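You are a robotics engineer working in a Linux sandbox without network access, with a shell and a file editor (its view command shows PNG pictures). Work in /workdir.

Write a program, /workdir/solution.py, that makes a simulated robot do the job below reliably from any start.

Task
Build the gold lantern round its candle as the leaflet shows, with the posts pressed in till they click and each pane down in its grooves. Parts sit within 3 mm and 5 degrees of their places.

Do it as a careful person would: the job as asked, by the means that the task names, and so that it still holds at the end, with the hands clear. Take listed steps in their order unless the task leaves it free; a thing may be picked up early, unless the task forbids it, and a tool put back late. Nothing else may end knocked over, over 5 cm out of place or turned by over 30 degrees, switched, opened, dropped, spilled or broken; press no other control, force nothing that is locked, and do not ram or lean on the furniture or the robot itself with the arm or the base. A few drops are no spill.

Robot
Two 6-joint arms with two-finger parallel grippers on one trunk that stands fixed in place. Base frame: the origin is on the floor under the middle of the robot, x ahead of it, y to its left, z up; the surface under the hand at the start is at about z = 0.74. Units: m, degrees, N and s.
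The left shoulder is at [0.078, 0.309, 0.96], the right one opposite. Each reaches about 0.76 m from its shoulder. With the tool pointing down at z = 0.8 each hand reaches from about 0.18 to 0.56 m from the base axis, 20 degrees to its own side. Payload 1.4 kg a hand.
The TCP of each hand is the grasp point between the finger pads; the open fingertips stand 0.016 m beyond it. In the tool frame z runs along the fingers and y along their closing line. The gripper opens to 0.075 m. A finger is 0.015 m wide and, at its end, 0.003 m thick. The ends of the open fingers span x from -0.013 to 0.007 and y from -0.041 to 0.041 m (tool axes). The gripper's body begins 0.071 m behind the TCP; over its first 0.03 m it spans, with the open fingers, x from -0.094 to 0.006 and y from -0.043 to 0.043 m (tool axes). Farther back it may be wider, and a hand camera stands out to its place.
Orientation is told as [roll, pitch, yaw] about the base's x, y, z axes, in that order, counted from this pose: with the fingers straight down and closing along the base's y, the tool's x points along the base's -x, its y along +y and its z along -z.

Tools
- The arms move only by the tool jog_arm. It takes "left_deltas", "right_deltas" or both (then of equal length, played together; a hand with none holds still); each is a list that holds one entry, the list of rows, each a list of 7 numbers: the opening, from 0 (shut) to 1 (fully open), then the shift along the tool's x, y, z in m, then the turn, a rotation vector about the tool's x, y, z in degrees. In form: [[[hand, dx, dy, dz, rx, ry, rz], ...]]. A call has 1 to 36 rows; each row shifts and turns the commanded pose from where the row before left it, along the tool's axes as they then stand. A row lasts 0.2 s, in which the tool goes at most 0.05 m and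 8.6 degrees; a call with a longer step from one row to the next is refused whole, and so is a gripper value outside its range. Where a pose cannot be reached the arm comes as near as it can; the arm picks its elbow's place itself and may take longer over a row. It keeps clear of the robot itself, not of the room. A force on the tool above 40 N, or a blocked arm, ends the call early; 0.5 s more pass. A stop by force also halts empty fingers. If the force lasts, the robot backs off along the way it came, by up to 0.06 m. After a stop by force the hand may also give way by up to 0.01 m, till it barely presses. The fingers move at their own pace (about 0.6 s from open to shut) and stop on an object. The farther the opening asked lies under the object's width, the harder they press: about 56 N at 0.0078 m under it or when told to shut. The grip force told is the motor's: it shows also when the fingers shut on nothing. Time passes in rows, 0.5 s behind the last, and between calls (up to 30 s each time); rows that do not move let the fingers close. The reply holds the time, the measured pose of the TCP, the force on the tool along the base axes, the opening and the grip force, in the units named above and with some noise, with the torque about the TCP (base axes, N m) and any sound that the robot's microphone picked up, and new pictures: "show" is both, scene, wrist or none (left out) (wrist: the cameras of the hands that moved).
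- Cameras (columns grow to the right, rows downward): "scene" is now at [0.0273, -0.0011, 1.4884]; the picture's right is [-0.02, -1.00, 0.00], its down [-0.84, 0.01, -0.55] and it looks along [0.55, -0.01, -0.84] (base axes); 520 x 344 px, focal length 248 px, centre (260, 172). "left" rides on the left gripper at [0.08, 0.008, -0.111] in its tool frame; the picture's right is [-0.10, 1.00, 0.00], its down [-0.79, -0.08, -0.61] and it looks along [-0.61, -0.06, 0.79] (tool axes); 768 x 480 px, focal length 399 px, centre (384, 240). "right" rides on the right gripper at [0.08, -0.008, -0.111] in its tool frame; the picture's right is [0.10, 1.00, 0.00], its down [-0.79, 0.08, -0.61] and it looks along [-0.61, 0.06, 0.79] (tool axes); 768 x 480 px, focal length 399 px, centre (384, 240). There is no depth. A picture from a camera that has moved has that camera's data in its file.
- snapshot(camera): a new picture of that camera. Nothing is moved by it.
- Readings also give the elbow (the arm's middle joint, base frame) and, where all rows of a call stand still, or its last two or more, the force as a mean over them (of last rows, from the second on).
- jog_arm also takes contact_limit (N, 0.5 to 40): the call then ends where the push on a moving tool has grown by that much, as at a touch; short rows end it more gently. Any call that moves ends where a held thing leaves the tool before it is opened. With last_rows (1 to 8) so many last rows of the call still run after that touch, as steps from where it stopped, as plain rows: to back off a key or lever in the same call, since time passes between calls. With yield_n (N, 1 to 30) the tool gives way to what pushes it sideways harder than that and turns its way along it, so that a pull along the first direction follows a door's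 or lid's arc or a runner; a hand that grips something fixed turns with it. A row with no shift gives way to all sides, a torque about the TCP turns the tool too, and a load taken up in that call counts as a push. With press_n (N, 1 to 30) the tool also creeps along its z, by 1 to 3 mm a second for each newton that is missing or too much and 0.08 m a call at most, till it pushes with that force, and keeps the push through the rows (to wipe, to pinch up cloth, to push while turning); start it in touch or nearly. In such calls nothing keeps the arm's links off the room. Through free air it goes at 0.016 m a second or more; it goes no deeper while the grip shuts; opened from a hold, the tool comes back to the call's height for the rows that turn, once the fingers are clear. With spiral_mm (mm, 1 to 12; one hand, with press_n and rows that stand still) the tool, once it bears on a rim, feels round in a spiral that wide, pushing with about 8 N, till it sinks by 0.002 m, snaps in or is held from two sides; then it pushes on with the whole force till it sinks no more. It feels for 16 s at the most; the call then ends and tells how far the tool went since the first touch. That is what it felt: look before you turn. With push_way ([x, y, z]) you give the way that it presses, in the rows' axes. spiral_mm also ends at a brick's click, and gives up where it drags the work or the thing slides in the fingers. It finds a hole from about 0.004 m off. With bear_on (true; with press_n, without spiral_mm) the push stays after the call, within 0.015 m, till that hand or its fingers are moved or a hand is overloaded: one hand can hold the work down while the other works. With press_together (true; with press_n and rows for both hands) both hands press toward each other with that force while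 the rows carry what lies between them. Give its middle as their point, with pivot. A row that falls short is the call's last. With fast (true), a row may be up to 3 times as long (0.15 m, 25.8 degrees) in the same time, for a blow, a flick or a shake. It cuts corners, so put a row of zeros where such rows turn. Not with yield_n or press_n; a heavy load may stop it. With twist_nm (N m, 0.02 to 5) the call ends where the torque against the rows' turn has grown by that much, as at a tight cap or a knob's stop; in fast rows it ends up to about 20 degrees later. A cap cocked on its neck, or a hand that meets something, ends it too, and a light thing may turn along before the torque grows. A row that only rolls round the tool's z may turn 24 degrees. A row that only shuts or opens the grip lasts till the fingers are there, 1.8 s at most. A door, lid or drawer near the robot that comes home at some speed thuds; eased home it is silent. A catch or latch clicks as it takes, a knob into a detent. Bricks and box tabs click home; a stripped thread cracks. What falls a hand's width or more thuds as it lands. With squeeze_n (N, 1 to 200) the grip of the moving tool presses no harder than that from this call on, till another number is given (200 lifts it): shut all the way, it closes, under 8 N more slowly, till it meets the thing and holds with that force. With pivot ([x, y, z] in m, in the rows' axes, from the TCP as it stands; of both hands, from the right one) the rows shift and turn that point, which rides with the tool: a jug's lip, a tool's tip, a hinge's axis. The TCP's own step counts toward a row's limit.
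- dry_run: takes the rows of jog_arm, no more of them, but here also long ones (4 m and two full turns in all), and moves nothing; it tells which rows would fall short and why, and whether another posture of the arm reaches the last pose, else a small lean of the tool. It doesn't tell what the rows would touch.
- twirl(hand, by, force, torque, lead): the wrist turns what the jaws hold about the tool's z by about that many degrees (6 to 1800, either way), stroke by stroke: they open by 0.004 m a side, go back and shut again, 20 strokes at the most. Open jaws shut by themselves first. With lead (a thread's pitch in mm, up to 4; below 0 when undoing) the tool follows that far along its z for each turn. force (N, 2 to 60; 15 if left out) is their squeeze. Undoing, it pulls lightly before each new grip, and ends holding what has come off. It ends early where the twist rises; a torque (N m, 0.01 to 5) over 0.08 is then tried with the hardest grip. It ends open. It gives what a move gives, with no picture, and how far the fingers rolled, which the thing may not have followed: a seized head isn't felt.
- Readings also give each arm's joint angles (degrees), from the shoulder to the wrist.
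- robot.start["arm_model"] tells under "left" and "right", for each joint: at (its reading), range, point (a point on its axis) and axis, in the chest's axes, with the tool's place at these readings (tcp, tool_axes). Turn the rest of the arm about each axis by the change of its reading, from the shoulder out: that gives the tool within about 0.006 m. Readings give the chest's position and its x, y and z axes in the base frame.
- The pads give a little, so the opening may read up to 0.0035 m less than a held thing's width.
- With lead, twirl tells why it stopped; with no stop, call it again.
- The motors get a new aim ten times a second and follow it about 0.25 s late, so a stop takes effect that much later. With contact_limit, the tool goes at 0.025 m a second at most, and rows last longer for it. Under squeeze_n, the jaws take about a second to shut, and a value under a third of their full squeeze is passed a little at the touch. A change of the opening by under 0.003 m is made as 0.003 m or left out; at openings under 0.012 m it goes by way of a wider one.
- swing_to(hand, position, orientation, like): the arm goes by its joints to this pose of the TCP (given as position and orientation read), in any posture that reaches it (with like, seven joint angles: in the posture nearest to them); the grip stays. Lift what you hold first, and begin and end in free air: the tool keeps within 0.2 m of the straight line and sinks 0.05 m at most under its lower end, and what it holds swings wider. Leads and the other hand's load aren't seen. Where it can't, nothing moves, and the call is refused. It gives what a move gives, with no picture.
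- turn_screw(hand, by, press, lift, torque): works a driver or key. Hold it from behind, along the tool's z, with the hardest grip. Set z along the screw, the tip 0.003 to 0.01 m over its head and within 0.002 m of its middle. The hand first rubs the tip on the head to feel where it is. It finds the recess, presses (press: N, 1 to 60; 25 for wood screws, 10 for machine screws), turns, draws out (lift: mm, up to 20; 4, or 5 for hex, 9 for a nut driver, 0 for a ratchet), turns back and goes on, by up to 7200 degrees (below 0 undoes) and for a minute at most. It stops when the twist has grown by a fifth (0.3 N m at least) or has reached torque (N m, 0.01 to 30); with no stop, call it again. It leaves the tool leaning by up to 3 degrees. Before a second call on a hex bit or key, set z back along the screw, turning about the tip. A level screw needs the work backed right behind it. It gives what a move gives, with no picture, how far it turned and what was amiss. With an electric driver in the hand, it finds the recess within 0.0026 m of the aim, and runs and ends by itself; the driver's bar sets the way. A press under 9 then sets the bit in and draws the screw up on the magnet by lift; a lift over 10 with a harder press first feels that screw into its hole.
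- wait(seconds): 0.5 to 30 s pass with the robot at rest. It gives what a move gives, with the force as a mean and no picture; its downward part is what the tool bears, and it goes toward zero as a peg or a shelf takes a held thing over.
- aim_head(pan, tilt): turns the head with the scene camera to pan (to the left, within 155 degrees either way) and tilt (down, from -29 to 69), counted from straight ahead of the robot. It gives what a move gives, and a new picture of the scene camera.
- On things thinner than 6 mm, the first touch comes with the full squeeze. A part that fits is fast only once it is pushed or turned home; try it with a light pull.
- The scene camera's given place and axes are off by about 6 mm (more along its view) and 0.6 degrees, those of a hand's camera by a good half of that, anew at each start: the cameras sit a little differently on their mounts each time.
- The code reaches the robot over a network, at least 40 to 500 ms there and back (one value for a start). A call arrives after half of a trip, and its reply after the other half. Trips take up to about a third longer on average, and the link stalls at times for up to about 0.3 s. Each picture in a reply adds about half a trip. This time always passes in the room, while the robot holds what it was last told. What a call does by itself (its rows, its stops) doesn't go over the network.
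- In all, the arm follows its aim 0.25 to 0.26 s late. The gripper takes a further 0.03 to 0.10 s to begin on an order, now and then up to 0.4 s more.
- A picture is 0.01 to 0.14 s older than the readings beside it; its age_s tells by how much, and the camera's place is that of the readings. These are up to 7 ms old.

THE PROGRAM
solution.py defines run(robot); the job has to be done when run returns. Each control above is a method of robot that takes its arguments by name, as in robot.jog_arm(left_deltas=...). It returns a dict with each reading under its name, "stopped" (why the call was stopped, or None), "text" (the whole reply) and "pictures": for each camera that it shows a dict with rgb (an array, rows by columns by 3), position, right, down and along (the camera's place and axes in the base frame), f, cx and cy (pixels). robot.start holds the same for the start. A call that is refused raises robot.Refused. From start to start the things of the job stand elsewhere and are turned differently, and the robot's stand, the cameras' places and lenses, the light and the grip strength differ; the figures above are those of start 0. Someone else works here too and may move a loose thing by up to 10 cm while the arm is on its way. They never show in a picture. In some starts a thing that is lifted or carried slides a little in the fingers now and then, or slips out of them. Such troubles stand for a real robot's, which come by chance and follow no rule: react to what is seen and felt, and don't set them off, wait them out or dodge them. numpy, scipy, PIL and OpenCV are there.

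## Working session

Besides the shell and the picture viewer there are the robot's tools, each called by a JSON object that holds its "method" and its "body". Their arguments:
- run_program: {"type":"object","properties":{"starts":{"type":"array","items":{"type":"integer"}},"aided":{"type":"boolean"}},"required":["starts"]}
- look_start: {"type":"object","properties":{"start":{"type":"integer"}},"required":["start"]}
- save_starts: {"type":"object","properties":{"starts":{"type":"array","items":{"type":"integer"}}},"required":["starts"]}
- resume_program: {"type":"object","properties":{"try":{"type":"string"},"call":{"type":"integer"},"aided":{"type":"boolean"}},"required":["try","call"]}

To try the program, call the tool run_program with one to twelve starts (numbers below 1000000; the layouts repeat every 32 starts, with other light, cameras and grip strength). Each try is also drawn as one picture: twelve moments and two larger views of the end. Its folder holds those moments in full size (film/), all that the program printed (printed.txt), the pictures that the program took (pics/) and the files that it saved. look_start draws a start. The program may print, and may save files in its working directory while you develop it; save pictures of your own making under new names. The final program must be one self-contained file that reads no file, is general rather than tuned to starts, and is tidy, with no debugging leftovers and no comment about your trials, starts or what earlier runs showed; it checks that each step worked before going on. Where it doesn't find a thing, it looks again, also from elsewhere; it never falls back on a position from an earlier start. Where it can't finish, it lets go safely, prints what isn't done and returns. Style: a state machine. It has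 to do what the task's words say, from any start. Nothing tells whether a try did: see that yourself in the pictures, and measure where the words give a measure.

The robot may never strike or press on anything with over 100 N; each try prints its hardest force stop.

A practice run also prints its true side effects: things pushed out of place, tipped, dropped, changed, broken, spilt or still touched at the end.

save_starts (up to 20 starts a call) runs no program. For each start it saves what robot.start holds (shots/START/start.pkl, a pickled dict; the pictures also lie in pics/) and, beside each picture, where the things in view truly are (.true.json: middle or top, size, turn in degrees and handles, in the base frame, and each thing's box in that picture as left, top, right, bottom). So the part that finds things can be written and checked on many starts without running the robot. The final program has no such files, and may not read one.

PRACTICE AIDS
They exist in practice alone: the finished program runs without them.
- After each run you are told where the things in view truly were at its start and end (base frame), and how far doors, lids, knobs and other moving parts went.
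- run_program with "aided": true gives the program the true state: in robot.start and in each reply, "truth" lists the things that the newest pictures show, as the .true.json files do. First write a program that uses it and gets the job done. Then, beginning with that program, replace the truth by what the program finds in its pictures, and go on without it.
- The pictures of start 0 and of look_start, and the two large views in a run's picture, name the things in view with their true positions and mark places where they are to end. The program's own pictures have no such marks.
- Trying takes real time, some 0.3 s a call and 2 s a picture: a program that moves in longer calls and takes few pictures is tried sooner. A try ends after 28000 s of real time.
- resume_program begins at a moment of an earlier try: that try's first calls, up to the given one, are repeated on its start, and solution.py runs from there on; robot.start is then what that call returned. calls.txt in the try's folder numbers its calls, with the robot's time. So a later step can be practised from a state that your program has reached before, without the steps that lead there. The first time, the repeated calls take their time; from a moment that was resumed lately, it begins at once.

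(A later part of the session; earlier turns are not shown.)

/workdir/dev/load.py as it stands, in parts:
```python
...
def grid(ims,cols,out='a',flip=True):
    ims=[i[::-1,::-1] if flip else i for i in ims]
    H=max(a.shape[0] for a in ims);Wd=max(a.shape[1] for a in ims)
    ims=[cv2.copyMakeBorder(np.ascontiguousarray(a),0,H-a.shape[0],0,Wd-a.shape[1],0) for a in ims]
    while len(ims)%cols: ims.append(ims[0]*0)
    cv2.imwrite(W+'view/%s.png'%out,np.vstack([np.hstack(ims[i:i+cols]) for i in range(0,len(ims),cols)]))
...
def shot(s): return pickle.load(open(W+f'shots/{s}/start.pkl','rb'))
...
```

```bash
cd /workdir; cat src/56_skills.py src/57_flat.py
```

```text
# --------------------------------------------------------------------------
# Taking things and setting them in
# --------------------------------------------------------------------------
def see(bench, wanted, *arms):
    """Look with these hands, and insist that each wanted thing, or what rides on it, shows where it should."""
    for _ in range(2):
        seen, missing = bench.look(*arms)
        lost = [thing for thing in wanted if bench.support(thing, seen, missing) < 1]
        if not lost:
            break
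    for thing in {*wanted, *seen, *missing}:
        thing.misses = thing.misses + 1 if thing in lost + missing and thing not in seen else 0
    if lost:
        raise Trouble(f"the {lost[0].kind} is not seen where it should be")


def approach(bench, arm, thing, hold, handling):
    """Bring the tool to a little behind hold, which is given in the thing's frame, and look."""
    arm.asked_opening = handling.opening
    bench.park(bench.other(arm))
    for _ in range(3):
        bench.travel(arm, thing.pose() @ hold @ shift(z=-handling.back))
        see(bench, [thing], arm)
        if distance(arm.pose(), thing.pose() @ hold @ shift(z=-handling.back)) < 0.015:
            return


def close_on(arm, thing):
    arm.grip(0.0)
    if not arm.holds(arm.handling.width):
        raise Trouble(f"the fingers missed the {thing.kind}")


def grip(bench, arm, thing, hold):
    def short_of(length):
        return thing.pose() @ hold @ shift(z=-length)

    arm.handling = handling_of(thing)
    approach(bench, arm, thing, hold, arm.handling)
    arm.settle(short_of(arm.handling.back - 0.015), 0.003)
    arm.steer(short_of(0.006))
    see(bench, [thing], arm)
    arm.settle(short_of(0), 0.0014)
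    close_on(arm, thing)


def take(bench, arm, thing, hold):
    grip(bench, arm, thing, hold)
    lift(bench, arm, thing, hold)


def lift(bench, arm, thing, hold):
    """Lift a thing that is gripped. The fingers have centred it and turned it square to them."""
    hold = hold @ nudge(offset(inv(thing.pose() @ hold) @ arm.pose()) * [1, 0, 1, 0, 1, 0])
    arm.source = thing.parent, inv(thing.parent.pose()) @ thing.pose()
    arm.lifted = shift(z=lift_of(thing)) @ arm.pose()
    thing.parent.loosen(JOSTLED)
    thing.put(arm, inv(hold), SLACK[thing.kind] * 2 + [0, 0.2, 0, 0.3, 0, 0.5], hold @ PAD)
    arm.weight, arm.lead = sum(WEIGHTS[part.kind] for part in bench.family(arm)), np.eye(4)
    while arm.lifted[2, 3] - arm.point()[2] > 0.035:
        arm.steer(blend(arm.pose(), arm.lifted, 0.025 / (arm.lifted[2, 3] - arm.point()[2])))
    arm.settle(arm.lifted, 0.0025)
    see(bench, [thing], arm)


def drag_block(bench, arm, handle, way):
    """Slide a block over the table by one of the parts that stand in it. A pane may slip along its slot."""
    block = handle.parent
    grip(bench, arm, handle, best_drag(bench, arm, handle, way)[1])
    start, first = arm.pose(), block.local
    try:
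        for part in np.linspace(0, 1, int(norm(way) / 0.015) + 2)[1:]:
            arm.steer(pose(t=way * part) @ start)
        arm.settle(pose(t=way) @ start, 0.003)
    finally:
        block.local = shift(*(arm.point() - start[:3, 3])[:2]) @ first
        slip = ALONG_SLOT * abs(way @ first[:3, 0]) * 300 * (handle.kind == "pane")
        block.loosen(doubt(3, 0, 0, 3) + slip)
        handle.loosen(slip)
    arm.relax()
    arm.grip(arm.handling.opening)
    arm.steer(arm.pose() @ shift(z=-arm.handling.back), 0.012)
    see(bench, [block], arm)


def back_off(bench, arm):
    """Get a hand out of a tight place: upward with a load, else backward."""
    load = bench.load(arm)
    lengths = np.arange(0, 0.16 if load else 0.07, 0.01)
    tools = np.array([shift(z=k) @ arm.pose() if load else arm.pose() @ shift(z=-k) for k in lengths])
    q = arm.joints_for(tools)
    gaps = bench.obstacles(arm, other_arm=False).gaps(arm_balls(arm.frames(q), arm.opening, load))
    best = np.where(np.minimum.accumulate(joint_room(q)) > -2, np.minimum(gaps, 0.02), -1).argmax()
    for tool in tools[1:best + 1][::-2][::-1]:
        arm.steer(tool)


class Carry:
    """A thing in a hand, bound for a pose on another thing or in the room.
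    place is an upright frame there, and rest is how the thing is to sit in it."""

    def __init__(self, bench, thing, onto, goal):
        self.bench, self.thing, self.onto = bench, thing, onto
        self.arm, self.eyes, self.handling = thing.parent, [thing.parent], thing.parent.handling
        turn, self.cost = best_turn(bench, self.arm, thing, onto.pose() @ goal, self.handling)
        self.place = standing(*goal[:2, 3], yaw_of(goal), goal[2, 3])
        self.rest, self.landmarks = inv(self.place) @ goal @ turn, []

    def tool(self, away):
        """The tool's pose when the thing is this far away from its place."""
        return self.onto.pose() @ self.place @ away @ self.rest @ inv(self.thing.pose()) @ self.arm.pose()

    def away(self):
        return inv(self.onto.pose() @ self.place) @ self.thing.pose() @ inv(self.rest)

    def height(self):
        return self.away()[2, 3]

    def look(self, slid=0.0):
        """Look, allowing for a slide in the fingers by some mm."""
        self.thing.loosen(SLACK[self.thing.kind] * slid)
        see(self.bench, [self.thing] + self.landmarks, *self.eyes)

    def arrive(self):
        self.bench.park(self.bench.other(self.arm))
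        for _ in range(3):
            self.bench.travel(self.arm, *[self.tool(shift(z=self.handling.rise + extra)) for extra in (0.014, 0)])
            self.look(5)
            if norm(self.away()[:2, 3]) < 0.015:
                return
        raise Trouble(f"the {self.thing.kind} does not get over its place")

    def watch(self, points, across):
        """Bring the other hand to where it sees some points at the place, across a direction."""
        other, points = self.bench.other(self.arm), carry(self.onto.pose() @ self.place, points)
        tools = np.array([self.tool(shift(z=self.height() * part)) for part in (0.8, 1, 0.4, 0)])
        swaying = [shift(*way) @ tool for tool in tools for way in lattice((-0.008, 0.008), (-0.008, 0.008), [-0.003])]
        goals = best_views(self.bench, other, points.mean(0), points, across, (tools, self.bench.load(self.arm)))
        other.asked_opening = FULL_OPENING
        while goals:
            goals = goals[self.bench.travel(other, *goals) + 1:]
            if self.arm.allowed(self.arm.aims_for(self.arm.joints_for(np.array(swaying)))):
                self.eyes, self.landmarks = [self.arm, other], [self.onto]
                return self.look(5)
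        self.bench.park(other)

    def tries(self, failure):
        """Count off tries. After each that failed, stop pushing and trust less what was seen."""
        for count in range(4):
            yield shift(*self.bench.random.normal(size=2) * 0.0003 * count)
            self.arm.relax()
            self.thing.loosen(SLACK[self.thing.kind] * 4 + 0.15)
            self.onto.loosen(JOSTLED * 2)
            for arm in self.eyes:
                self.bench.belief.loosen(arm.play, PLAY * 2)
        raise Trouble(failure)

    def steer(self, *aways):
        for away in aways:
            self.arm.steer(self.tool(away))

    def settle(self, away, tolerance):
        self.arm.settle(self.tool(away), tolerance, inv(self.arm.pose()) @ self.thing.pose())

    def touched(self):
        """Look again after a touch, which may have moved things a little."""
        self.onto.loosen(JOSTLED)
        self.bench.belief.loosen(self.arm.play, PLAY * 0.7)
        self.look(0.8)

    def let_go(self):
        away = self.away()
        if self.onto is ROOM:
            level = standing(*away[:2, 3], yaw_of(away), 0)
            self.thing.put(ROOM, self.place @ level @ self.rest, doubt(2.5, 0.1, 0.05, 1.5), inv(self.rest))
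        else:
            self.thing.put(self.onto, self.place @ self.rest, doubt(0.7, 2, 0.7, 0.7))
        self.onto.loosen(JOSTLED)
        self.arm.weight = 0.0
        self.arm.relax()
        self.arm.grip(self.handling.opening)
        self.arm.steer(self.arm.pose() @ shift(z=-self.handling.back), 0.012)
        self.look()

    def seated(self):
        x, y, z, *turn = offset(self.away())
        return norm([x, y, z]) < 2.6 and norm(turn[:2]) < 3


def lower_base(job):
    bench, arm, over = job.bench, job.arm, shift(z=job.handling.rise)
    path = np.array([blend(arm.pose(), job.tool(over), part) for part in np.linspace(0, 1, 25)])
    q, obstacles = arm.joints_for(path), bench.obstacles(arm)
    obstacles.floor = 0.0
    gaps = obstacles.gaps(arm_balls(arm.frames(q), arm.opening, bench.load(arm)))
    if joint_room(q).min() > 0 and gaps.min() > min(0.008, gaps[0] - 0.001):
        for tool in path[6::6]:
            arm.steer(tool, 0.012)
    else:
        job.arrive()
    job.look(3)
    job.steer(shift(z=0.004), np.eye(4), shift(z=-0.003))


def lower(job, depth):
    """Set a thing down into a recess of this depth."""
    job.landmarks = [job.onto] * (job.onto is not ROOM)
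    job.arrive()
    for aside in job.tries(f"the {job.thing.kind} does not go down into its place"):
        job.steer(shift(z=depth + 0.007))
        job.look()
        job.settle(aside @ shift(z=depth + 0.003), 0.0012)
        job.steer(*[aside @ shift(z=z) for z in np.linspace(depth - 0.003, -0.001, int(depth / 0.004) + 1)])
        job.touched()
        if job.height() < 0.003:
            return


def insert_post(job):
    """Tells whether it clicked. Held from the side, it is only stood in its socket."""
    arm, clicks = job.arm, job.arm.clicks
    job.arrive()
    job.watch(lattice((-0.011, 0.011), (-0.011, 0.011), (0.002, 0.015, 0.04)),
              heading(bearing(job.thing.point() - arm.camera.point())))
    for aside in job.tries("the post does not find its socket"):
        job.steer(shift(z=0.021))
        job.look()
        job.steer(shift(z=0.018), aside @ shift(z=0.016))
        job.settle(aside @ shift(z=0.0145), 0.0009)
        job.steer(*[aside @ shift(z=z) for z in (0.0125, 0.01, 0.007, 0.003)])
        if job.height() < 0.009 or arm.clicks > clicks:
            break
    job.steer(shift(z=0.001))
    if not job.handling.push:
        return arm.clicks > clicks
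    q = arm.joints()
    for aims in (arm.aims_for(q, -Z * force) for force in range(8, 50, 4)):
        if arm.clicks > clicks or arm.halted:
            break
        if len(job.eyes) > 1 and not arm.allowed(aims):
            job.bench.park(job.eyes.pop())
        arm.send(aims, 0.01)
    arm.send(arm.aims_for(q), 0.015)
    if arm.clicks == clicks:
        raise Trouble("the post did not click")
    return True


def slide_pane(job):
    """One corner goes into its groove first, and its post guides the other corner in."""
    def cocked(x, z, tilt=3.6):
        return pose(rot(Y * tilt), (x / 1000, 0, POST_HEIGHT + z / 1000))

    job.arrive()
    job.watch(lattice((-0.043, -0.035, 0.035, 0.043), [0], (0.11, 0.123, 0.135)),
              (job.onto.pose() @ job.place)[:3, 0])
    for aside in job.tries("the pane does not find its grooves"):
        job.steer(cocked(-1, 11))
        job.look()
        job.steer(cocked(-1, 7))
        job.settle(aside @ cocked(-1.2, 4.5), 0.0009)
        job.steer(*[aside @ cocked(*way) for way in ((-1.2, 2), (-1, -0.5), (1.4, -1), (1.8, -1.3), (1.4, -3.5),
                                                     (1.2, -6.5, 3), (1.2, -9, 2))])
        job.touched()
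        if job.height() < POST_HEIGHT - 0.005:
            break
    job.steer(*[shift(z=z) for z in (0.105, 0.09, 0.07, 0.05, 0.03, 0.012, 0.003, -0.002)])
    job.touched()


def lower_roof(job):
    job.arrive()
    job.watch(lattice((-0.06, 0.06), (-0.06, 0.06), (-0.1, -0.05, -0.01, 0.02)),
              heading(bearing(job.thing.point() - job.arm.camera.point())))
    for aside in job.tries("the roof does not go down over the posts"):
        job.steer(shift(z=0.018))
        job.look()
        job.steer(shift(z=0.014))
        job.settle(aside @ shift(z=0.0105), 0.0009)
        job.steer(*[aside @ shift(z=z) for z in (0.007, 0.003, -0.001)])
        job.touched()
        if job.height() < 0.0028:
            return


# --------------------------------------------------------------------------
# A pane that lies flat is too wide for the fingers. It is slid to a stop and tipped up against that.
# --------------------------------------------------------------------------
PANE_LENGTH, TIPS, GRIP_SLOPE, ARC = 0.117, shift(0.001, 0, 0.0155), 62, range(0, 79, 6)
FACE = shift(0, -0.002, PANE_LENGTH / 2) @ pose(rot(X * 90))
BEFORE_STOP = shift(0, PANE_LENGTH / 2 + 0.01, 0.004)
PRESSING = Handling([(abs(y) * 12 + tilt / 60, tool_pose((0, y, tilt / 12000), yaw, tilt) @ inv(TIPS))
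                     for y, yaw, tilt in lattice((-0.025, 0, 0.025), range(0, 180, 20), (0, 25, 45))],
                    180, 0.06, 0.06, 0.03, 0.0, 0.0)
STOPS = {"base": [spin(90 * k) @ shift(x, 0.067) for k in range(4) for x in (-0.025, 0, 0.025)],
         "pane block": [spin(180 * k) @ side for k in range(2) for side in
                        (shift(0, 0.095), *(spin(90) @ shift(x, 0.055) for x in (-0.04, 0, 0.04)))]}


def face_of(pane):
    """A frame in the middle of a pane's upper face, with y along its length."""
    faces = [pane.pose() @ turn @ FACE for turn in (np.eye(4), spin(180))]
    return max(faces, key=lambda face: face[2, 2])


def propped(slope):
    """A pane with its foot at a stop. The stop faces along y."""
    return pose(rot(X * (slope - 90)), (0, 0.003, 0.002))


def tipping(hold):
    """Tool poses at a stop. The back of one finger pushes the pane's end and lifts it along an arc.
    Then it lets the pane fall onto the other finger, and the hand goes to the hold."""
    def pushing(slope, gap):
        tip = propped(slope) @ shift(0, 0.001, PANE_LENGTH + gap)
        hand = tool_pose((0, FALLEN["pane"].opening / 2 + 0.003, 0), 0 if hold[1, 1] > 0 else 180)
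        return pose(rot(X * (2 - slope * 0.6)), tip[:3, 3]) @ hand @ inv(TIPS)

    arc = [pushing(slope, 0) for slope in ARC]
    return np.array([pushing(0, 0.022), *arc, pushing(ARC[-1], 0.009), propped(GRIP_SLOPE) @ hold])


def best_slide(bench, pane, goal):
    """The cost of sliding a pane's face to a goal by way of at most one other pose, and the first leg.
    A pane turns with the fingers only while it slides."""
    def legs(starts, ends):
        steps = ends - starts
        steps[:, 2] = wrap(steps[:, 2], 180)
        x, y, yaw = (starts[..., None, :] + steps[:, None] * np.linspace(0, 1, 9)[:, None]).reshape(-1, 3).T
        faces = turns(2, yaw)
        faces[:, :3, 3] = np.c_[x, y, np.full(len(x), goal[2, 3])]
        gaps = bench.clutter([pane]).gaps(moved_balls(faces @ inv(FACE), BALLS["pane"]))
        risks = np.clip(0.007 - gaps, 0, None) * 3000 + ramp(gaps, 0.03, 0) + (x < bench.edge + 0.035) * 30
        lengths = np.hypot(steps[:, 0], steps[:, 1])
        too_sharp = np.maximum(np.abs(steps[:, 2]) * 0.0016 - 0.005 - lengths, 0)
        return (lengths + 5 * too_sharp) * (3 + risks.reshape(-1, 9).mean(1)), faces[8::9]

    start, end = (np.r_[T[:2, 3], yaw_of(T)] for T in (face_of(pane), goal))
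    ways = np.vstack([end, bench.random.uniform((0.24, -0.4, 0), (0.58, 0.25, 180), (150, 3)),
                      start + bench.random.normal(size=(250, 3)) * (0.05, 0.05, 25)])
    costs, stations = legs(start, ways)
    costs += legs(ways, end)[0] + 0.1 * (np.arange(len(ways)) > 0)
    return costs.min(), stations[costs.argmin()]


def best_stop(bench, pane, goal):
    """Where to tip a pane up so that it can be taken to a goal: the cost, the thing that stops it,
    the stop's frame, the arm, its hold, and where to slide the pane first."""
    now, options = pane.local, [(np.inf,) + (None,) * 5]
    for holder in (bench.base, bench.pane_block):
        for stop in holder.pose() @ STOPS[holder.kind]:
            pane.local = stop @ propped(GRIP_SLOPE) @ inv(pane.pose()) @ now
            cost, arm, hold = best_grip(bench, pane, goal, bench.arms)
            pane.local, obstacles = now, bench.obstacles(arm, [pane], other_arm=False)
            q, obstacles.floor = arm.joints_for(stop @ tipping(hold)), 0.0
            gaps = obstacles.gaps(arm_balls(arm.frames(q), FALLEN["pane"].opening))
            cost += strain(min(joint_room(q).min() / 15, gaps.min() / 0.012, 1)) + 0.4 * (holder is not bench.base)
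            rows = moved_balls(stop @ BEFORE_STOP @ inv(FACE), BALLS["pane"])
            if cost < np.inf and bench.on_table(rows + [0.02, 0, 0, 0]) and bench.clutter([pane]).gaps(rows) > 0.005:
                length, station = best_slide(bench, pane, stop @ BEFORE_STOP)
                options.append((cost / 2 + length, holder, stop, arm, hold, station))
    return min(options, key=lambda option: option[0])


def slide_flat(bench, pane, station):
    """Press on a pane with both fingertips and slide it toward a pose, as far as one hand can."""
    faces, options = np.array([blend(face_of(pane), station, part) for part in np.linspace(0, 1, 7)]), []
    for arm in bench.arms:
        obstacles = bench.obstacles(arm, [pane], other_arm=False)
        obstacles.floor -= 0.012
        costs = strain(np.minimum.accumulate([ease(arm, PRESSING, face, obstacles, 0) for face in faces]))[1:]
        costs += PRESSING.costs[:, None] + bench.whim(costs.shape[1:]) - np.arange(6)[:, None, None] * 0.4
        last, hold, turn = np.unravel_index(costs.argmin(), costs.shape)
        options.append((costs.min(), arm, PRESSING.turns[turn] @ PRESSING.holds[hold], last + 2))
    cost, arm, hold, count = min(options, key=lambda option: option[0])
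    if cost == np.inf:
        raise Trouble("no hand can reach the pane to slide it")
    overturn = np.clip(yaw_of(inv(faces[0]) @ faces[count - 1]) / 3, -8, 8)
    approach(bench, arm, pane, inv(pane.pose()) @ faces[0] @ hold, PRESSING)
    arm.settle(face_of(pane) @ hold @ shift(z=-0.004), 0.002)
    arm.move(face_of(pane) @ hold @ shift(z=0.001), 0.003)
    try:
        for part, face in zip(np.linspace(0, 1, count), faces):
            goal = face @ spin(overturn * part) @ hold
            arm.steer(shift(z=arm.point()[2] - goal[2, 3]) @ goal, thrust=-6 * Z)
    finally:
        pane.put(ROOM, blend(faces[0], face, 0.9) @ inv(FACE), doubt(7, 0.7, 0.7, 9), FACE)
    arm.relax()
    arm.steer(arm.pose() @ shift(z=-PRESSING.back), 0.012)
    see(bench, [pane], arm)


def tip_up(bench, arm, pane, holder, stop, hold):
    """Push a pane square against a stop, raise it, grip it and lift it."""
    tools, arm.handling = tipping(hold), FALLEN["pane"]
    x, y, _, _, _, yaw = offset(inv(stop) @ face_of(pane))
    foot = standing(x / 1000, y / 1000, wrap(yaw, 180), 0) @ shift(y=-PANE_LENGTH / 2 - 0.003)
    start, stop = stop @ foot @ tools[0], stop @ shift(foot[0, 3])
    thrusts = np.array([(stop @ propped(slope))[None, :3, 2] * -5.5 for slope in ARC])
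    approach(bench, arm, pane, inv(pane.pose()) @ start, arm.handling)
    arm.settle(shift(z=0.002) @ start, 0.002)
    arm.move(np.array([start, stop @ tools[1]]), 0.006, thrusts[0] * [[[0]], [[1]]] - 1.5 * Z)
    pane.put(ROOM, stop @ propped(0), np.zeros(6))
    pane.lose()
    holder.loosen(doubt(3, 0, 0, 2))
    arm.move(stop @ tools[1:-2], 0.008, thrusts)
    arm.move(stop @ tools[-2], 0.004)
    arm.steer(stop @ tools[-1])
    close_on(arm, pane)
    pane.put(ROOM, stop @ propped(GRIP_SLOPE), doubt(5, 5, 5, 5))
    lift(bench, arm, pane, hold)
    slots = [place for place in free_places(bench, pane) if place[0] is bench.pane_block]
    arm.source = min(slots, key=lambda slot: norm(carry(slot[0].pose(), slot[1][:3, 3]) - arm_foot(arm.side)))
```

```bash
cd /workdir; cat src/20_shapes_core.py src/22_gripper.py src/28_belief.py | cut -c1-160; cat dev/tail.py dev/x_drop.py dev/load.py dev/mk.sh dev/lg.sh
```

```text
# --------------------------------------------------------------------------
# Shapes: convex solids that hide things, and edges that show in pictures
# --------------------------------------------------------------------------
def hull(points):
    """A convex solid, as the planes round some points given in mm."""
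    planes = ConvexHull(np.asarray(points, float) / 1000).equations
    return planes[np.unique(planes.round(4), axis=0, return_index=True)[1]]


def corners(half_x, half_y, z, x=0.0, y=0.0):
    return [(x + a * half_x, y + b * half_y, z) for a, b in ((-1, -1), (1, -1), (1, 1), (-1, 1))]


def block(half_x, half_y, low, high, x=0.0, y=0.0):
    return hull(corners(half_x, half_y, low, x, y) + corners(half_x, half_y, high, x, y))


def round_points(radius, z, count):
    angles = np.linspace(0, 2 * np.pi, count, endpoint=False)
    return np.stack([radius * np.cos(angles), radius * np.sin(angles), np.full(count, float(z))], 1)


def cylinder(radius, low, high):
    return hull(np.vstack([round_points(radius, z, 16) for z in (low, high)]))


def line(a, b, step=4.0, trim=1.5):
    """Edge samples (point, direction) between two points given in mm."""
    a, b = np.asarray(a, float), np.asarray(b, float)
    length, way = norm(b - a), unit(b - a)
    trim = min(trim, length / 4)
    places = np.linspace(trim, length - trim, max(2, int(round(length / step))))
    return np.hstack([(a + way * places[:, None]) / 1000, np.tile(way, (len(places), 1))])


def outline(points, step=4.0):
    return np.vstack([line(a, b, step) for a, b in zip(points, list(points[1:]) + [points[0]])])


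def box_edges(half_x, half_y, low, high, step):
    bottom, top = corners(half_x, half_y, low), corners(half_x, half_y, high)
    return [outline(bottom, step), outline(top, step)] + [line(a, b, step) for a, b in zip(bottom, top)]


def circle(radius, z, count):
    points = round_points(radius, z, count)
    return np.hstack([points / 1000, np.cross(Z, points) / radius])


def turned(edges, degrees):
    R = rot(Z * degrees)
    return np.hstack([edges[:, :3] @ R.T, edges[:, 3:] @ R.T])


def fourfold(edges):
    return np.vstack([turned(edges, 90 * k) for k in range(4)])


def flanks(radius, low, high, eye, step=3.0):
    """The two lines along which the eye sees an upright cylinder end."""
    spread = np.degrees(np.arccos(min(1.0, radius / 1000 / norm(eye[:2]))))
    feet = [heading(bearing(eye) + side * spread) * radius for side in (-1, 1)]
    return np.vstack([line(foot + Z * low, foot + Z * high, step) for foot in feet])


class Shape:
    """extra(eye) gives the edges that depend on the viewpoint. A warm shape
    is redder than whatever is usually behind it. Of a faint one, only the
    outline is sure to show."""

    def __init__(self, solids, edges=(), extra=None, warm=False, faint=False):
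        self.solids, self.extra, self.warm, self.faint = list(solids), extra, warm, faint
        self.edges = np.vstack(list(edges)) if len(edges) else np.zeros((0, 6))

    def edges_from(self, eye):
        return self.edges if self.extra is None else np.vstack([self.edges, self.extra(eye)])


def gripper_shape(side, opening):
    """A gripper in its tool frame. The left one mirrors the right one."""
    half, mirror = opening * 500, 1 if side == "right" else -1
    solids, edges = [block(50, 45, -101, -69, x=-44), block(4, 30, -70, -61, 1, -mirror * (half - 5))], []
    for sign in (-1, 1):
        def at(x, y, z):
            return x, sign * (y + half), z
        root = [at(6.8, 7.6, -12), at(6.8, 0.5, -12), at(-28, 0.6, -12), at(-28, 7.6, -12)]
        solids.append(hull(root + [at(x, y, 15.5) for x in (6.8, -4.6) for y in (0, 2.7)]))
        solids.append(hull(root + [at(x, y, z) for x in (6.8, -62) for y in (3, 25) for z in (-51, -68)]))
        edges += [line(at(6.8, 2.65, 15.2), at(6.8, 7.6, -12), 2.8),
                  line(at(6.8, 7.6, -12), at(6.8, 22.7, -48), 3),
                  line(at(-4.6, 0, 15.2), at(-18.2, 0.1, 0), 2.4),
                  line(at(-18.2, 0.1, 0), at(-40.2, 1.6, -25), 3.5),
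                  line(at(6.8, 0.5, 15.2), at(6.8, 2.2, 15.2), 0.5, 0.2),
                  line(at(6.8, 0, 15.2), at(-4.6, 0, 15.2), 3.3)]
    if opening > 0.05:
        edges.append(line((4.3, mirror * (28 - half), -61.3), (4.3, mirror * (14 - half), -61.3), 1.5))
    return Shape(solids), Shape([], edges)


# --------------------------------------------------------------------------
# What is believed about the places of cameras, hands and things
# --------------------------------------------------------------------------
def doubt(across, up, tilt, yaw):
    """Standard deviations, in mm and degrees, of a nudge."""
    return np.array([across, across, up, tilt, tilt, yaw], float)


class Belief:
    """All estimated values, with their joint covariance."""

    def __init__(self):
        self.x, self.covariance = np.zeros(0), np.zeros((0, 0))

    def add(self, sigma):
        slots = slice(len(self.x), len(self.x) + len(sigma))
        self.x = np.pad(self.x, (0, len(sigma)))
        self.covariance = np.pad(self.covariance, (0, len(sigma)))
        self.loosen(slots, sigma)
        return slots

    def loosen(self, slots, sigma, keep=1.0):
        """Keep a part of what is known of some values, and add doubt."""
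        self.x[slots] *= keep
        self.covariance[slots] *= keep
        self.covariance[:, slots] *= keep
        self.covariance[slots, slots] += np.diag(np.square(sigma))

    def expect_small(self, slope, sigma):
        """Take it that slope @ x is zero, give or take sigma."""
        cross = self.covariance @ slope.T
        self.covariance -= cross @ np.linalg.solve(slope @ cross + sigma ** 2 * np.eye(len(slope)), cross.T)

    def save(self):
        return self.x.copy(), self.covariance.copy()

    def restore(self, saved):
        self.x, self.covariance = saved[0].copy(), saved[1].copy()


class Room:
    """The frame in which all poses are finally given."""

    def pose(self):
        return np.eye(4)

    def slope(self):
        return 0.0

    def loosen(self, sigma):
        pass


ROOM = Room()


class Node:
    """Something whose pose, relative to a parent, is estimated."""

    def __init__(self, belief, sigma, local=np.eye(4)):
        self.belief, self.slots = belief, belief.add(sigma)
        self.parent, self.local, self.pivot = ROOM, local, np.eye(4)

    def relative(self, x):
        return self.local @ self.pivot @ nudge(x) @ inv(self.pivot)

    def pose(self):
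        return self.parent.pose() @ self.relative(self.belief.x[self.slots])

    def point(self):
        return self.pose()[:3, 3]

    def slope(self):
        """The twist (m, radians, about the room's origin) for a unit change of each value."""
        x = self.belief.x[self.slots]
        above, slope = self.parent.pose(), np.zeros((6, len(self.belief.x))) + self.parent.slope()
        back = inv(above @ self.relative(x))
        for k, step in enumerate(np.eye(len(x)) * 1e-4):
            D = (above @ self.relative(x + step) @ back - np.eye(4)) * 1e4
            slope[:, self.slots.start + k] = [*D[:3, 3], D[2, 1], D[0, 2], D[1, 0]]
        return slope

    def loosen(self, sigma):
        self.belief.loosen(self.slots, sigma)


class Thing(Node):
    def __init__(self, belief, kind, shape=None):
        super().__init__(belief, np.zeros(6))
        self.kind, self.shape = kind, shape or SHAPES[kind]
        self.known, self.sigma, self.misses = False, np.zeros(6), 0

    def put(self, parent, local, sigma, pivot=np.eye(4)):
        """Begin anew from this pose. The doubt applies in the frame pivot, given in the thing's."""
        self.parent, self.local, self.sigma, self.pivot, self.known = parent, local, sigma, pivot, True
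        self.belief.loosen(self.slots, sigma, keep=0.0)

    def lose(self):
        """Give it up for lost, keeping only its last pose."""
        self.put(ROOM, self.pose(), np.zeros(6))
        self.known, self.misses = False, 2

    def placed(self):
        return self.known and (not isinstance(self.parent, Thing) or self.parent.placed())



# ======================= development harness =======================
import pickle,time,os,sys
np.set_printoptions(precision=2,suppress=True,linewidth=170)
LOGF=open('log.txt','w',buffering=1)
def log(*a): print(*a,file=LOGF)
class Tap:
    def __init__(s,r): s.r=r;s.start=r.start;s.Refused=r.Refused;s.n=0;s.truth=None;s.last=None
    def __getattr__(s,name):
        f=getattr(s.r,name)
        def call(**k):
            rep=f(**k);s.n+=1;s.last=rep
            if 'truth' in rep: s.truth=rep['truth']
            if name in('snapshot','aim_head'): s.pics.append((len(s.pics),k.get('camera','scene')))
            elif name=='dry_run':
                if 'short' in rep['text']: log('%4d'%s.n,'t DRY',rep['text'][:200])
            elif name in('jog_arm','wait'):
                side='left' if 'left_deltas' in k else 'right';rows=np.array(k.get(side+'_deltas',[[[0]*7]])[0])
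                extra=[x for x in rep['text'].split('\n') if not x.startswith(('left_','right_','chest','head','t:','right joints','left joints','The pict'))]
                log('%4d'%s.n,'t%.1f'%rep['t'],side[0],len(rows),'rows sum',np.round(rows[:,1:4].sum(0)*1000,1),'at',np.round(np.array(rep[side+'_position'])*1000,1),'F',rep[side+'_ft_force'],'op',rep[side+'_opening'],rep['stopped'] or '',extra or '',{a:b for a,b in k.items() if 'deltas' not in a} or '')
            return rep
        return call
    pics=[]
def nodes_of(B): return B.things+B.arms+[a.camera for a in B.arms]+[B.head]
def dump_state(B):
    N=nodes_of(B)
    return dict(leaflet=B.leaflet,edge=B.edge,first=B.first_clue and {k:(v if k!='view' else (v.f,v.centre,v.size)) for k,v in vars(B.first_clue).items()},b=B.belief.save(),n=[(None if n.parent is ROOM else N.index(n.parent),n.local,n.pivot,getattr(n,'known',None)) for n in N],sig=[(t.sigma,t.misses) for t in B.things],troubles=B.troubles,
      held=[([(tab,k) for tab in('HANDLING','FALLEN') for k,h in globals()[tab].items() if h is a.handling],a.source and (None if a.source[0] is ROOM else N.index(a.source[0]),a.source[1])) for a in B.arms],
      arms=[{k:getattr(a,k) for k in('read','aim','lead','opening','asked_opening','told_mount','weight','lifted')} for a in B.arms])
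def load_state(B,d):
    N=nodes_of(B);B.belief.restore(d['b']);B.edge=d.get('edge',.19);B.first_clue=None;B.leaflet=d.get('leaflet',[])
    if d.get('first'):
        c=B.first_clue=Clue.__new__(Clue);vars(c).update(d['first']);v=c.view=View.__new__(View);v.f,v.centre,v.size=d['first']['view']
    for n,(p,l,pv,kn) in zip(N,d['n']):
        n.parent=ROOM if p is None else N[p];n.local=l;n.pivot=pv if pv.ndim==2 else pose(t=pv)
        if kn is not None: n.known=kn
    for a,v in zip(B.arms,d['arms']): a.__dict__.update(v)
    for t,v in zip(B.things,d.get('sig',())): t.sigma,t.misses=v
    B.troubles=d.get('troubles',0)
    for a,(h,so) in zip(B.arms,d.get('held',())): a.handling=globals()[h[0][0]][h[0][1]] if h else None;a.source=so and (ROOM if so[0] is None else N[so[0]],so[1])
def label(B,t): return t.kind.replace(' block','B')+(str((B.posts+B.panes).index(t)%4) if t in B.posts+B.panes else '')
_judge=Bench.judge;_fit=Bench.fit
def fit_(B,views,things=None):
    B.last_fit=_fit(B,views,things);return B.last_fit
def judge_(B,views):
    t=time.process_time();before=dump_state(B);before['first']=None;old={th:th.pose() for th in B.placed()}
    seen,missing=_judge(B,views);f=B.last_fit;R=B.robot
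    pics=R.pics[-len(views):]
    for th in old:
        d=offset(inv(old[th])@th.pose()) if th.parent is ROOM else offset(inv(th.relative(before['b'][0][th.slots]))@th.relative(B.belief.x[th.slots]))
        if th.kind=='candle': d[5]=0
        if norm(d[:3])>2.5 or norm(d[3:])>2.5: log('     SHIFT',label(B,th),'in hand' if th.parent in B.arms else '',d)
    pickle.dump(dict(before=before,after=dict(dump_state(B),first=None),pics=pics),open('look_%03d.pkl'%R.n,'wb'))
    log('%4d'%R.n,'LOOK',' '.join(c[0] for _,c in pics),' '.join('%s:%d/%.2f'%(label(B,th),f.count(th),f.share(th)) for th in f.met if f.count(th)),'MISSING' if missing else '',[label(B,m) for m in missing] or '','%.1fs'%(time.process_time()-t))
    return seen,missing
Bench.judge=judge_;Bench.fit=fit_
_settle=Arm.settle
def settle_(a,goal,tol,part=np.eye(4)):
    n=a.robot.n;_settle(a,goal,tol,part)
    log('     settle',a.robot.n-n,'calls, left',offset(inv(goal@part)@a.pose()@part))
Arm.settle=settle_
_miss=miss
def miss(A,B):
    if sys._getframe(1).f_code.co_name=='align': log('     align',offset(inv(B)@A))
    return _miss(A,B)

_steer=Arm.steer
def steer_(a,goal,step=.008,thrust=0.):
    _steer(a,goal,step,thrust);held=[t for t in BENCH[0].things if t.parent is a];part=inv(a.pose())@held[0].pose() if held else np.eye(4)
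    G=goal@part;N=a.pose()@part
    log('       miss',(N[:3,3]-G[:3,3])*1000,rotvec(N[:3,:3]@G[:3,:3].T),'lead',((a.lead@a.read)[:3,3]-a.read[:3,3])*1000)
Arm.steer=steer_
BENCH=[]
_binit=Bench.__init__
def binit(B,robot): BENCH[:]=[B];_binit(B,robot)
Bench.__init__=binit


_try=Bench.try_poses
def try_(B,thing,views,guesses,needed):
    fits=[];f0=Bench.fit
    def ff(B,v,t=None): fits.append((f0(B,v,t),thing.pose()));return fits[-1][0]
    before=dump_state(B);Bench.fit=ff;r=_try(B,thing,views,guesses,needed);Bench.fit=f0
    if len(views)>1:
        pickle.dump(dict(before=before,after=dump_state(B),pics=B.robot.pics[-len(views):]),open('look_%03d.pkl'%(B.robot.n+5000),'wb'))
        for g,(f,T) in zip(guesses,fits): log('     TRY',label(B,thing),'%.2f'%g[0],'%d/%.2f'%(f.count(thing),f.share(thing)),'place' if g[1] is not ROOM else '',carry(T,Z*BODIES[thing.kind][1])*1000,T[:3,2])
        log('%4d'%B.robot.n,'t FOUND' if r else 't NOTFOUND',carry(thing.pose(),Z*BODIES[thing.kind][1])*1000,thing.pose()[:3,2])
    return r
Bench.try_poses=try_
DROPS={}
_arrive=Carry.arrive
def arrive_(j):
    k=j.thing.kind;todo=DROPS.get(k)
    part=todo.pop(0) if todo else None
    if part is None: return _arrive(j)
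    j.bench.park(j.bench.other(j.arm));a=j.arm
    aims=j.bench.route(a,j.tool(shift(z=j.handling.rise+.014))) or j.bench.route(a,j.tool(shift(z=j.handling.rise)))
    n=int(round(part*len(aims)))
    if n: a.send(aims[:n])
    a.grip(a.handling.opening+.02);a.send([a.aim]*3+[a.aim@shift(z=-.06)]);a.grip(0.0);log('%4d'%a.robot.n,'t DROPPED',k,j.thing.point()*1000)
    raise Trouble('dropped on purpose')
Carry.arrive=arrive_
_send=Arm.send;SENT=[]
def send_(a,aims,step=.045):
    _send(a,aims,step);SENT.append((a.robot.n,a.side,joint_angles(a.side,a.aim)[0],a.joints(),a.weight,a.halted));pickle.dump(SENT,open('sent.pkl','wb'))
Arm.send=send_
_let=Carry.let_go
def let_(j):
    a=offset(j.away());_let(j);log('   LEFT',label(j.bench,j.thing),j.arm.side,a,offset(j.away()))
Carry.let_go=let_
RESUME=None
def swap(v,f):
    if isinstance(v,(list,tuple,set)): return type(v)(swap(x,f) for x in v)
    if isinstance(v,dict): return {swap(k,f):swap(x,f) for k,x in v.items()}
    return f(v)
def plain(b): return swap({k:v for k,v in b.__dict__.items() if k not in('robot','bench')},lambda v:'#%d'%nodes_of(b.bench).index(v) if isinstance(v,Node) else v)
def unplain(b,d): return swap(d,lambda v:nodes_of(b.bench)[int(v[1:])] if isinstance(v,str) and v[:1]=='#' else v)
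def wrap_state(name):
    f=getattr(Builder,name)
    def g(b):
        log('%4d'%b.robot.n,'t STATE',name)
        pickle.dump((dump_state(b.bench),plain(b),name),open('state_%03d.pkl'%b.robot.n,'wb'))
        try: return f(b)
        except Exception as e:
            log('%4d'%b.robot.n,'t TROUBLE',repr(e));print(b.robot.n,name,end=' ');raise
    setattr(Builder,name,g)
for n_ in [n for n,f in Builder.__dict__.items() if callable(f) and n not in('__init__','run','decide') and f.__code__.co_argcount==1 and n.split('_')[0] in('survey','site','set','inspect','recover','draw','return','give','raise','right','find','regrip','mend')]: wrap_state(n_)
def run(robot):
    robot=Tap(robot);t0=time.time()
    if RESUME:
        st=robot.start;robot.start=pickle.load(open('/workdir/shots/0/start.pkl','rb'));b=Builder(robot);robot.start=st
        d,pl,name=pickle.load(open(RESUME,'rb'));load_state(b.bench,d);b.__dict__.update(unplain(b,pl));b.run(getattr(b,name))
    else:
        b=Builder(robot);b.run(b.survey)
    print('calls',robot.n,'pics',len(robot.pics),'real s',round(time.time()-t0),'cpu',round(time.process_time()))
_best_stop=best_stop
def best_stop(B,p,goal):
    t=time.process_time();o=_best_stop(B,p,goal);F=face_of(p)
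    log('     STOP','%.2f'%o[0],*(() if o[1] is None else (o[1].kind,o[2][:2,3]*1000,o[2][:2,1],o[3].side,o[4][:3,2],'station',o[5][:2,3]*1000,round(yaw_of(o[5])),'off',offset(inv(o[2]@BEFORE_STOP)@F))),'from',F[:3,3]*1000,round(yaw_of(F)),'%.1fs'%(time.process_time()-t));return o
_run=run
KINDS=('candle','post','pane','roof')
def run(robot):
    r=np.random.default_rng(int(robot.start['pictures']['scene']['rgb'].sum()))
    for k in KINDS:
        if k!='candle' or r.random()<.5: DROPS[k]=[None]*(r.integers(4) if k in('post','pane') else 0)+[r.uniform(.1,1)]
    log('DROPS',DROPS);_run(robot)
import glob,pickle,sys,os,time
W='/workdir/'
def source(upto=99): return ''.join(open(f).read() for f in sorted(glob.glob(W+'src/*.py')) if int(os.path.basename(f)[:2])<=upto)
open(W+'dev/_all.py','w').write(source())
from _all import *
np.set_printoptions(precision=2,suppress=True,linewidth=170)
def grid(ims,cols,out='a',flip=True):
    ims=[i[::-1,::-1] if flip else i for i in ims]
    H=max(a.shape[0] for a in ims);Wd=max(a.shape[1] for a in ims)
    ims=[cv2.copyMakeBorder(np.ascontiguousarray(a),0,H-a.shape[0],0,Wd-a.shape[1],0) for a in ims]
    while len(ims)%cols: ims.append(ims[0]*0)
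    cv2.imwrite(W+'view/%s.png'%out,np.vstack([np.hstack(ims[i:i+cols]) for i in range(0,len(ims),cols)]))
def rpy2R(o): return Rotation.from_euler('xyz',o,degrees=True).as_matrix()@np.diag([-1.,1,-1])
import json
NAMES={'lantern base':'base','lantern roof':'roof','lantern candle':'candle','lantern post':'post','trellis pane':'pane','post block':'post block','slotted block':'pane block'}
def truth_things(items):
    out=[]
    for t in items:
        if t['name'] in NAMES:
            k=NAMES[t['name']];z=t['foot_top_z'][0]+(.013 if k=='post' else 0)
            T=standing(*t['centre'][:2],t['yaw'],z)
            if not any(k==a and norm(T[:3,3]-b[:3,3])<.005 for a,b in out): out.append((k,T))
    return out
_LAY={}
def layout(start):
    s=start%32
    if s not in _LAY:
        items=sum([json.load(open(f))['things'] for f in glob.glob(W+f'shots/{s}/pics/*.true.json')],[])
        _LAY[s]=truth_things(items)
    return _LAY[s]

def shot(s): return pickle.load(open(W+f'shots/{s}/start.pkl','rb'))
class Fake:
    def __init__(s,d): s.start=d
    def snapshot(s,camera): return s.start
def true_bench(s):
    B=Bench(Fake(shot(s)));L=layout(s);tr=dict(L)
    for k,blk,z in(('post','post block',0),('pane','pane block',0)):
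        P=[T for kk,T in L if kk==k]
        if blk not in tr: tr[blk]=standing(*np.mean([T[:2,3] for T in P],0),yaw_of(P[0]),.74)
    for th in B.things[:5]: th.put(ROOM,tr[th.kind],np.zeros(6))
    B.edge=table_edge(View(shot(s)['pictures']['scene'],Node(Belief(),np.zeros(6),camera_pose(shot(s)['pictures']['scene']))))
    return B
#!/bin/bash
# mk.sh [extra files]: build solution.py with the harness
cd /workdir; cat src/*.py dev/tail.py "$@" > solution.py; python -c "import ast;ast.parse(open('solution.py').read())"
#!/bin/bash
# lg.sh run_start from to [grep -v pattern]
r=${1%_*}; s=${1#*_}; s=${s#start}; [ "$r" = "$1" ] && s='*'
f=$(ls -d /workdir/runs/$(printf %03d $((10#$r)))_start$s/log.txt)
awk -v a=$2 -v b=$3 '{if ($0 ~ /^ *[0-9]+ (t|LOOK)/) n=$1; if (n>=a && n<=b) print}' $f | grep -Ev "${4:-xxxx}" | sed 's/  */ /g; s/rows sum//; s/\[ /[/g; s/ \]/]/g' | cut -c1-${5:-200}
```

```bash
cd /workdir/dev; cat > t.py <<'E'
from load import *
ims=[]
for s in (4,5,18,19,20,29):
    d=shot(s);ims.append(cv2.resize(d['pictures']['scene']['rgb'][...,::-1].copy(),None,fx=1,fy=1))
grid(ims,3,flip=False)
for s in range(32):
    d=shot(s);print(s,np.round(d['left_position'],3),np.round(d['left_orientation']),np.round(d['left_elbow'],2),np.round(d['right_position'],3),d['head pan, tilt'])
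E
python t.py
```

```text
0 [0.28 0.44 0.96] [ 1. -0.  0.] [0.1  0.32 1.22] [ 0.3  -0.14  0.96] [-0.9, 56.9]
1 [0.24 0.49 0.96] [1. 0. 0.] [0.09 0.32 1.22] [ 0.28 -0.44  0.96] [2.4, 55.0]
2 [0.29 0.43 1.01] [ 1. -0.  0.] [0.1  0.32 1.22] [ 0.23 -0.49  1.  ] [-13.6, 56.2]
3 [0.26 0.47 1.01] [1. 0. 0.] [0.1  0.32 1.22] [ 0.31 -0.11  0.96] [5.8, 60.6]
4 [0.37 0.2  0.96] [-0.  0.  0.] [0.17 0.27 1.21] [ 0.28 -0.44  1.01] [0.3, 56.1]
5 [0.29 0.16 1.01] [-0.  0.  0.] [0.11 0.27 1.22] [ 0.31 -0.13  0.99] [5.2, 57.1]
6 [0.25 0.47 1.02] [ 0. -0.  0.] [0.09 0.32 1.22] [ 0.31 -0.13  0.96] [-0.4, 63.5]
7 [0.29 0.43 0.96] [ 0.  0. -0.] [0.1  0.32 1.22] [ 0.29 -0.17  1.02] [-4.6, 60.5]
8 [0.3  0.4  0.96] [ 1. -0.  0.] [0.11 0.32 1.22] [ 0.21 -0.52  0.97] [-15.1, 65.9]
9 [0.27 0.46 0.96] [1. 0. 0.] [0.1  0.32 1.22] [ 0.35 -0.19  0.96] [1.6, 59.1]
10 [0.31 0.11 0.96] [ 0.  1. -0.] [0.15 0.24 1.21] [ 0.34 -0.19  0.96] [0.3, 65.1]
11 [0.22 0.51 1.01] [ 1.  0. -0.] [0.09 0.33 1.22] [ 0.32 -0.09  0.96] [14.7, 63.0]
12 [0.32 0.23 0.99] [0. 0. 0.] [0.12 0.29 1.22] [ 0.26 -0.07  1.  ] [-0.7, 64.6]
13 [0.3 0.4 1. ] [1. 0. 0.] [0.11 0.31 1.22] [ 0.2  -0.52  1.  ] [-5.6, 68.8]
14 [0.26 0.09 1.  ] [-0.  0.  0.] [0.11 0.26 1.22] [ 0.33 -0.21  0.96] [-7.7, 62.8]
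15 [0.29 0.43 0.96] [1. 0. 0.] [0.1  0.32 1.22] [ 0.35 -0.18  0.96] [-17.5, 64.2]
16 [0.32 0.11 0.96] [-0. -0.  0.] [0.15 0.24 1.21] [ 0.29 -0.17  0.99] [-6.2, 61.0]
17 [0.25 0.47 0.96] [1. 0. 0.] [0.09 0.32 1.22] [ 0.27 -0.45  0.96] [6.2, 57.3]
18 [0.27 0.   0.97] [ 0. -0. -0.] [0.15 0.19 1.19] [ 0.29 -0.26  0.96] [-16.5, 59.1]
19 [0.27 0.04 0.96] [-0. -0. -0.] [0.14 0.22 1.21] [ 0.32 -0.23  1.01] [-13.8, 62.9]
20 [0.32 0.09 0.96] [ 0. -0.  0.] [0.16 0.23 1.2 ] [ 0.23 -0.51  0.99] [-11.8, 62.0]
21 [0.25 0.48 0.96] [1. 0. 0.] [0.09 0.33 1.22] [ 0.31 -0.12  0.96] [12.1, 57.0]
22 [0.31 0.25 0.97] [-0.  0.  0.] [0.1  0.29 1.22] [ 0.29 -0.42  0.96] [9.1, 60.2]
23 [0.28 0.44 0.96] [ 1. -0.  0.] [0.1  0.32 1.22] [ 0.37 -0.25  0.96] [-7.3, 61.3]
24 [0.25 0.47 0.96] [1. 0. 0.] [0.09 0.32 1.22] [ 0.27 -0.45  1.  ] [9.7, 63.2]
25 [0.22 0.51 0.99] [1. 0. 0.] [0.09 0.33 1.22] [ 0.29 -0.41  0.96] [16.6, 62.0]
26 [0.24 0.49 0.96] [1. 0. 0.] [0.09 0.33 1.22] [ 0.28 -0.44  0.99] [12.5, 60.2]
27 [0.25 0.48 1.02] [1. 0. 0.] [0.09 0.33 1.22] [ 0.32 -0.11  0.96] [3.3, 60.0]
28 [0.28 0.45 0.97] [ 0. -0.  0.] [0.1  0.32 1.22] [ 0.25 -0.48  0.96] [-6.7, 66.2]
29 [0.32 0.11 0.96] [ 0. -0.  0.] [0.15 0.24 1.21] [ 0.23 -0.49  1.03] [-0.3, 57.1]
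30 [0.29 0.42 0.96] [1. 0. 0.] [0.1  0.32 1.22] [ 0.23 -0.5   0.96] [-3.7, 67.8]
31 [0.29 0.43 0.96] [1. 0. 0.] [0.1  0.32 1.22] [ 0.29 -0.16  1.01] [-3.7, 60.5]
```

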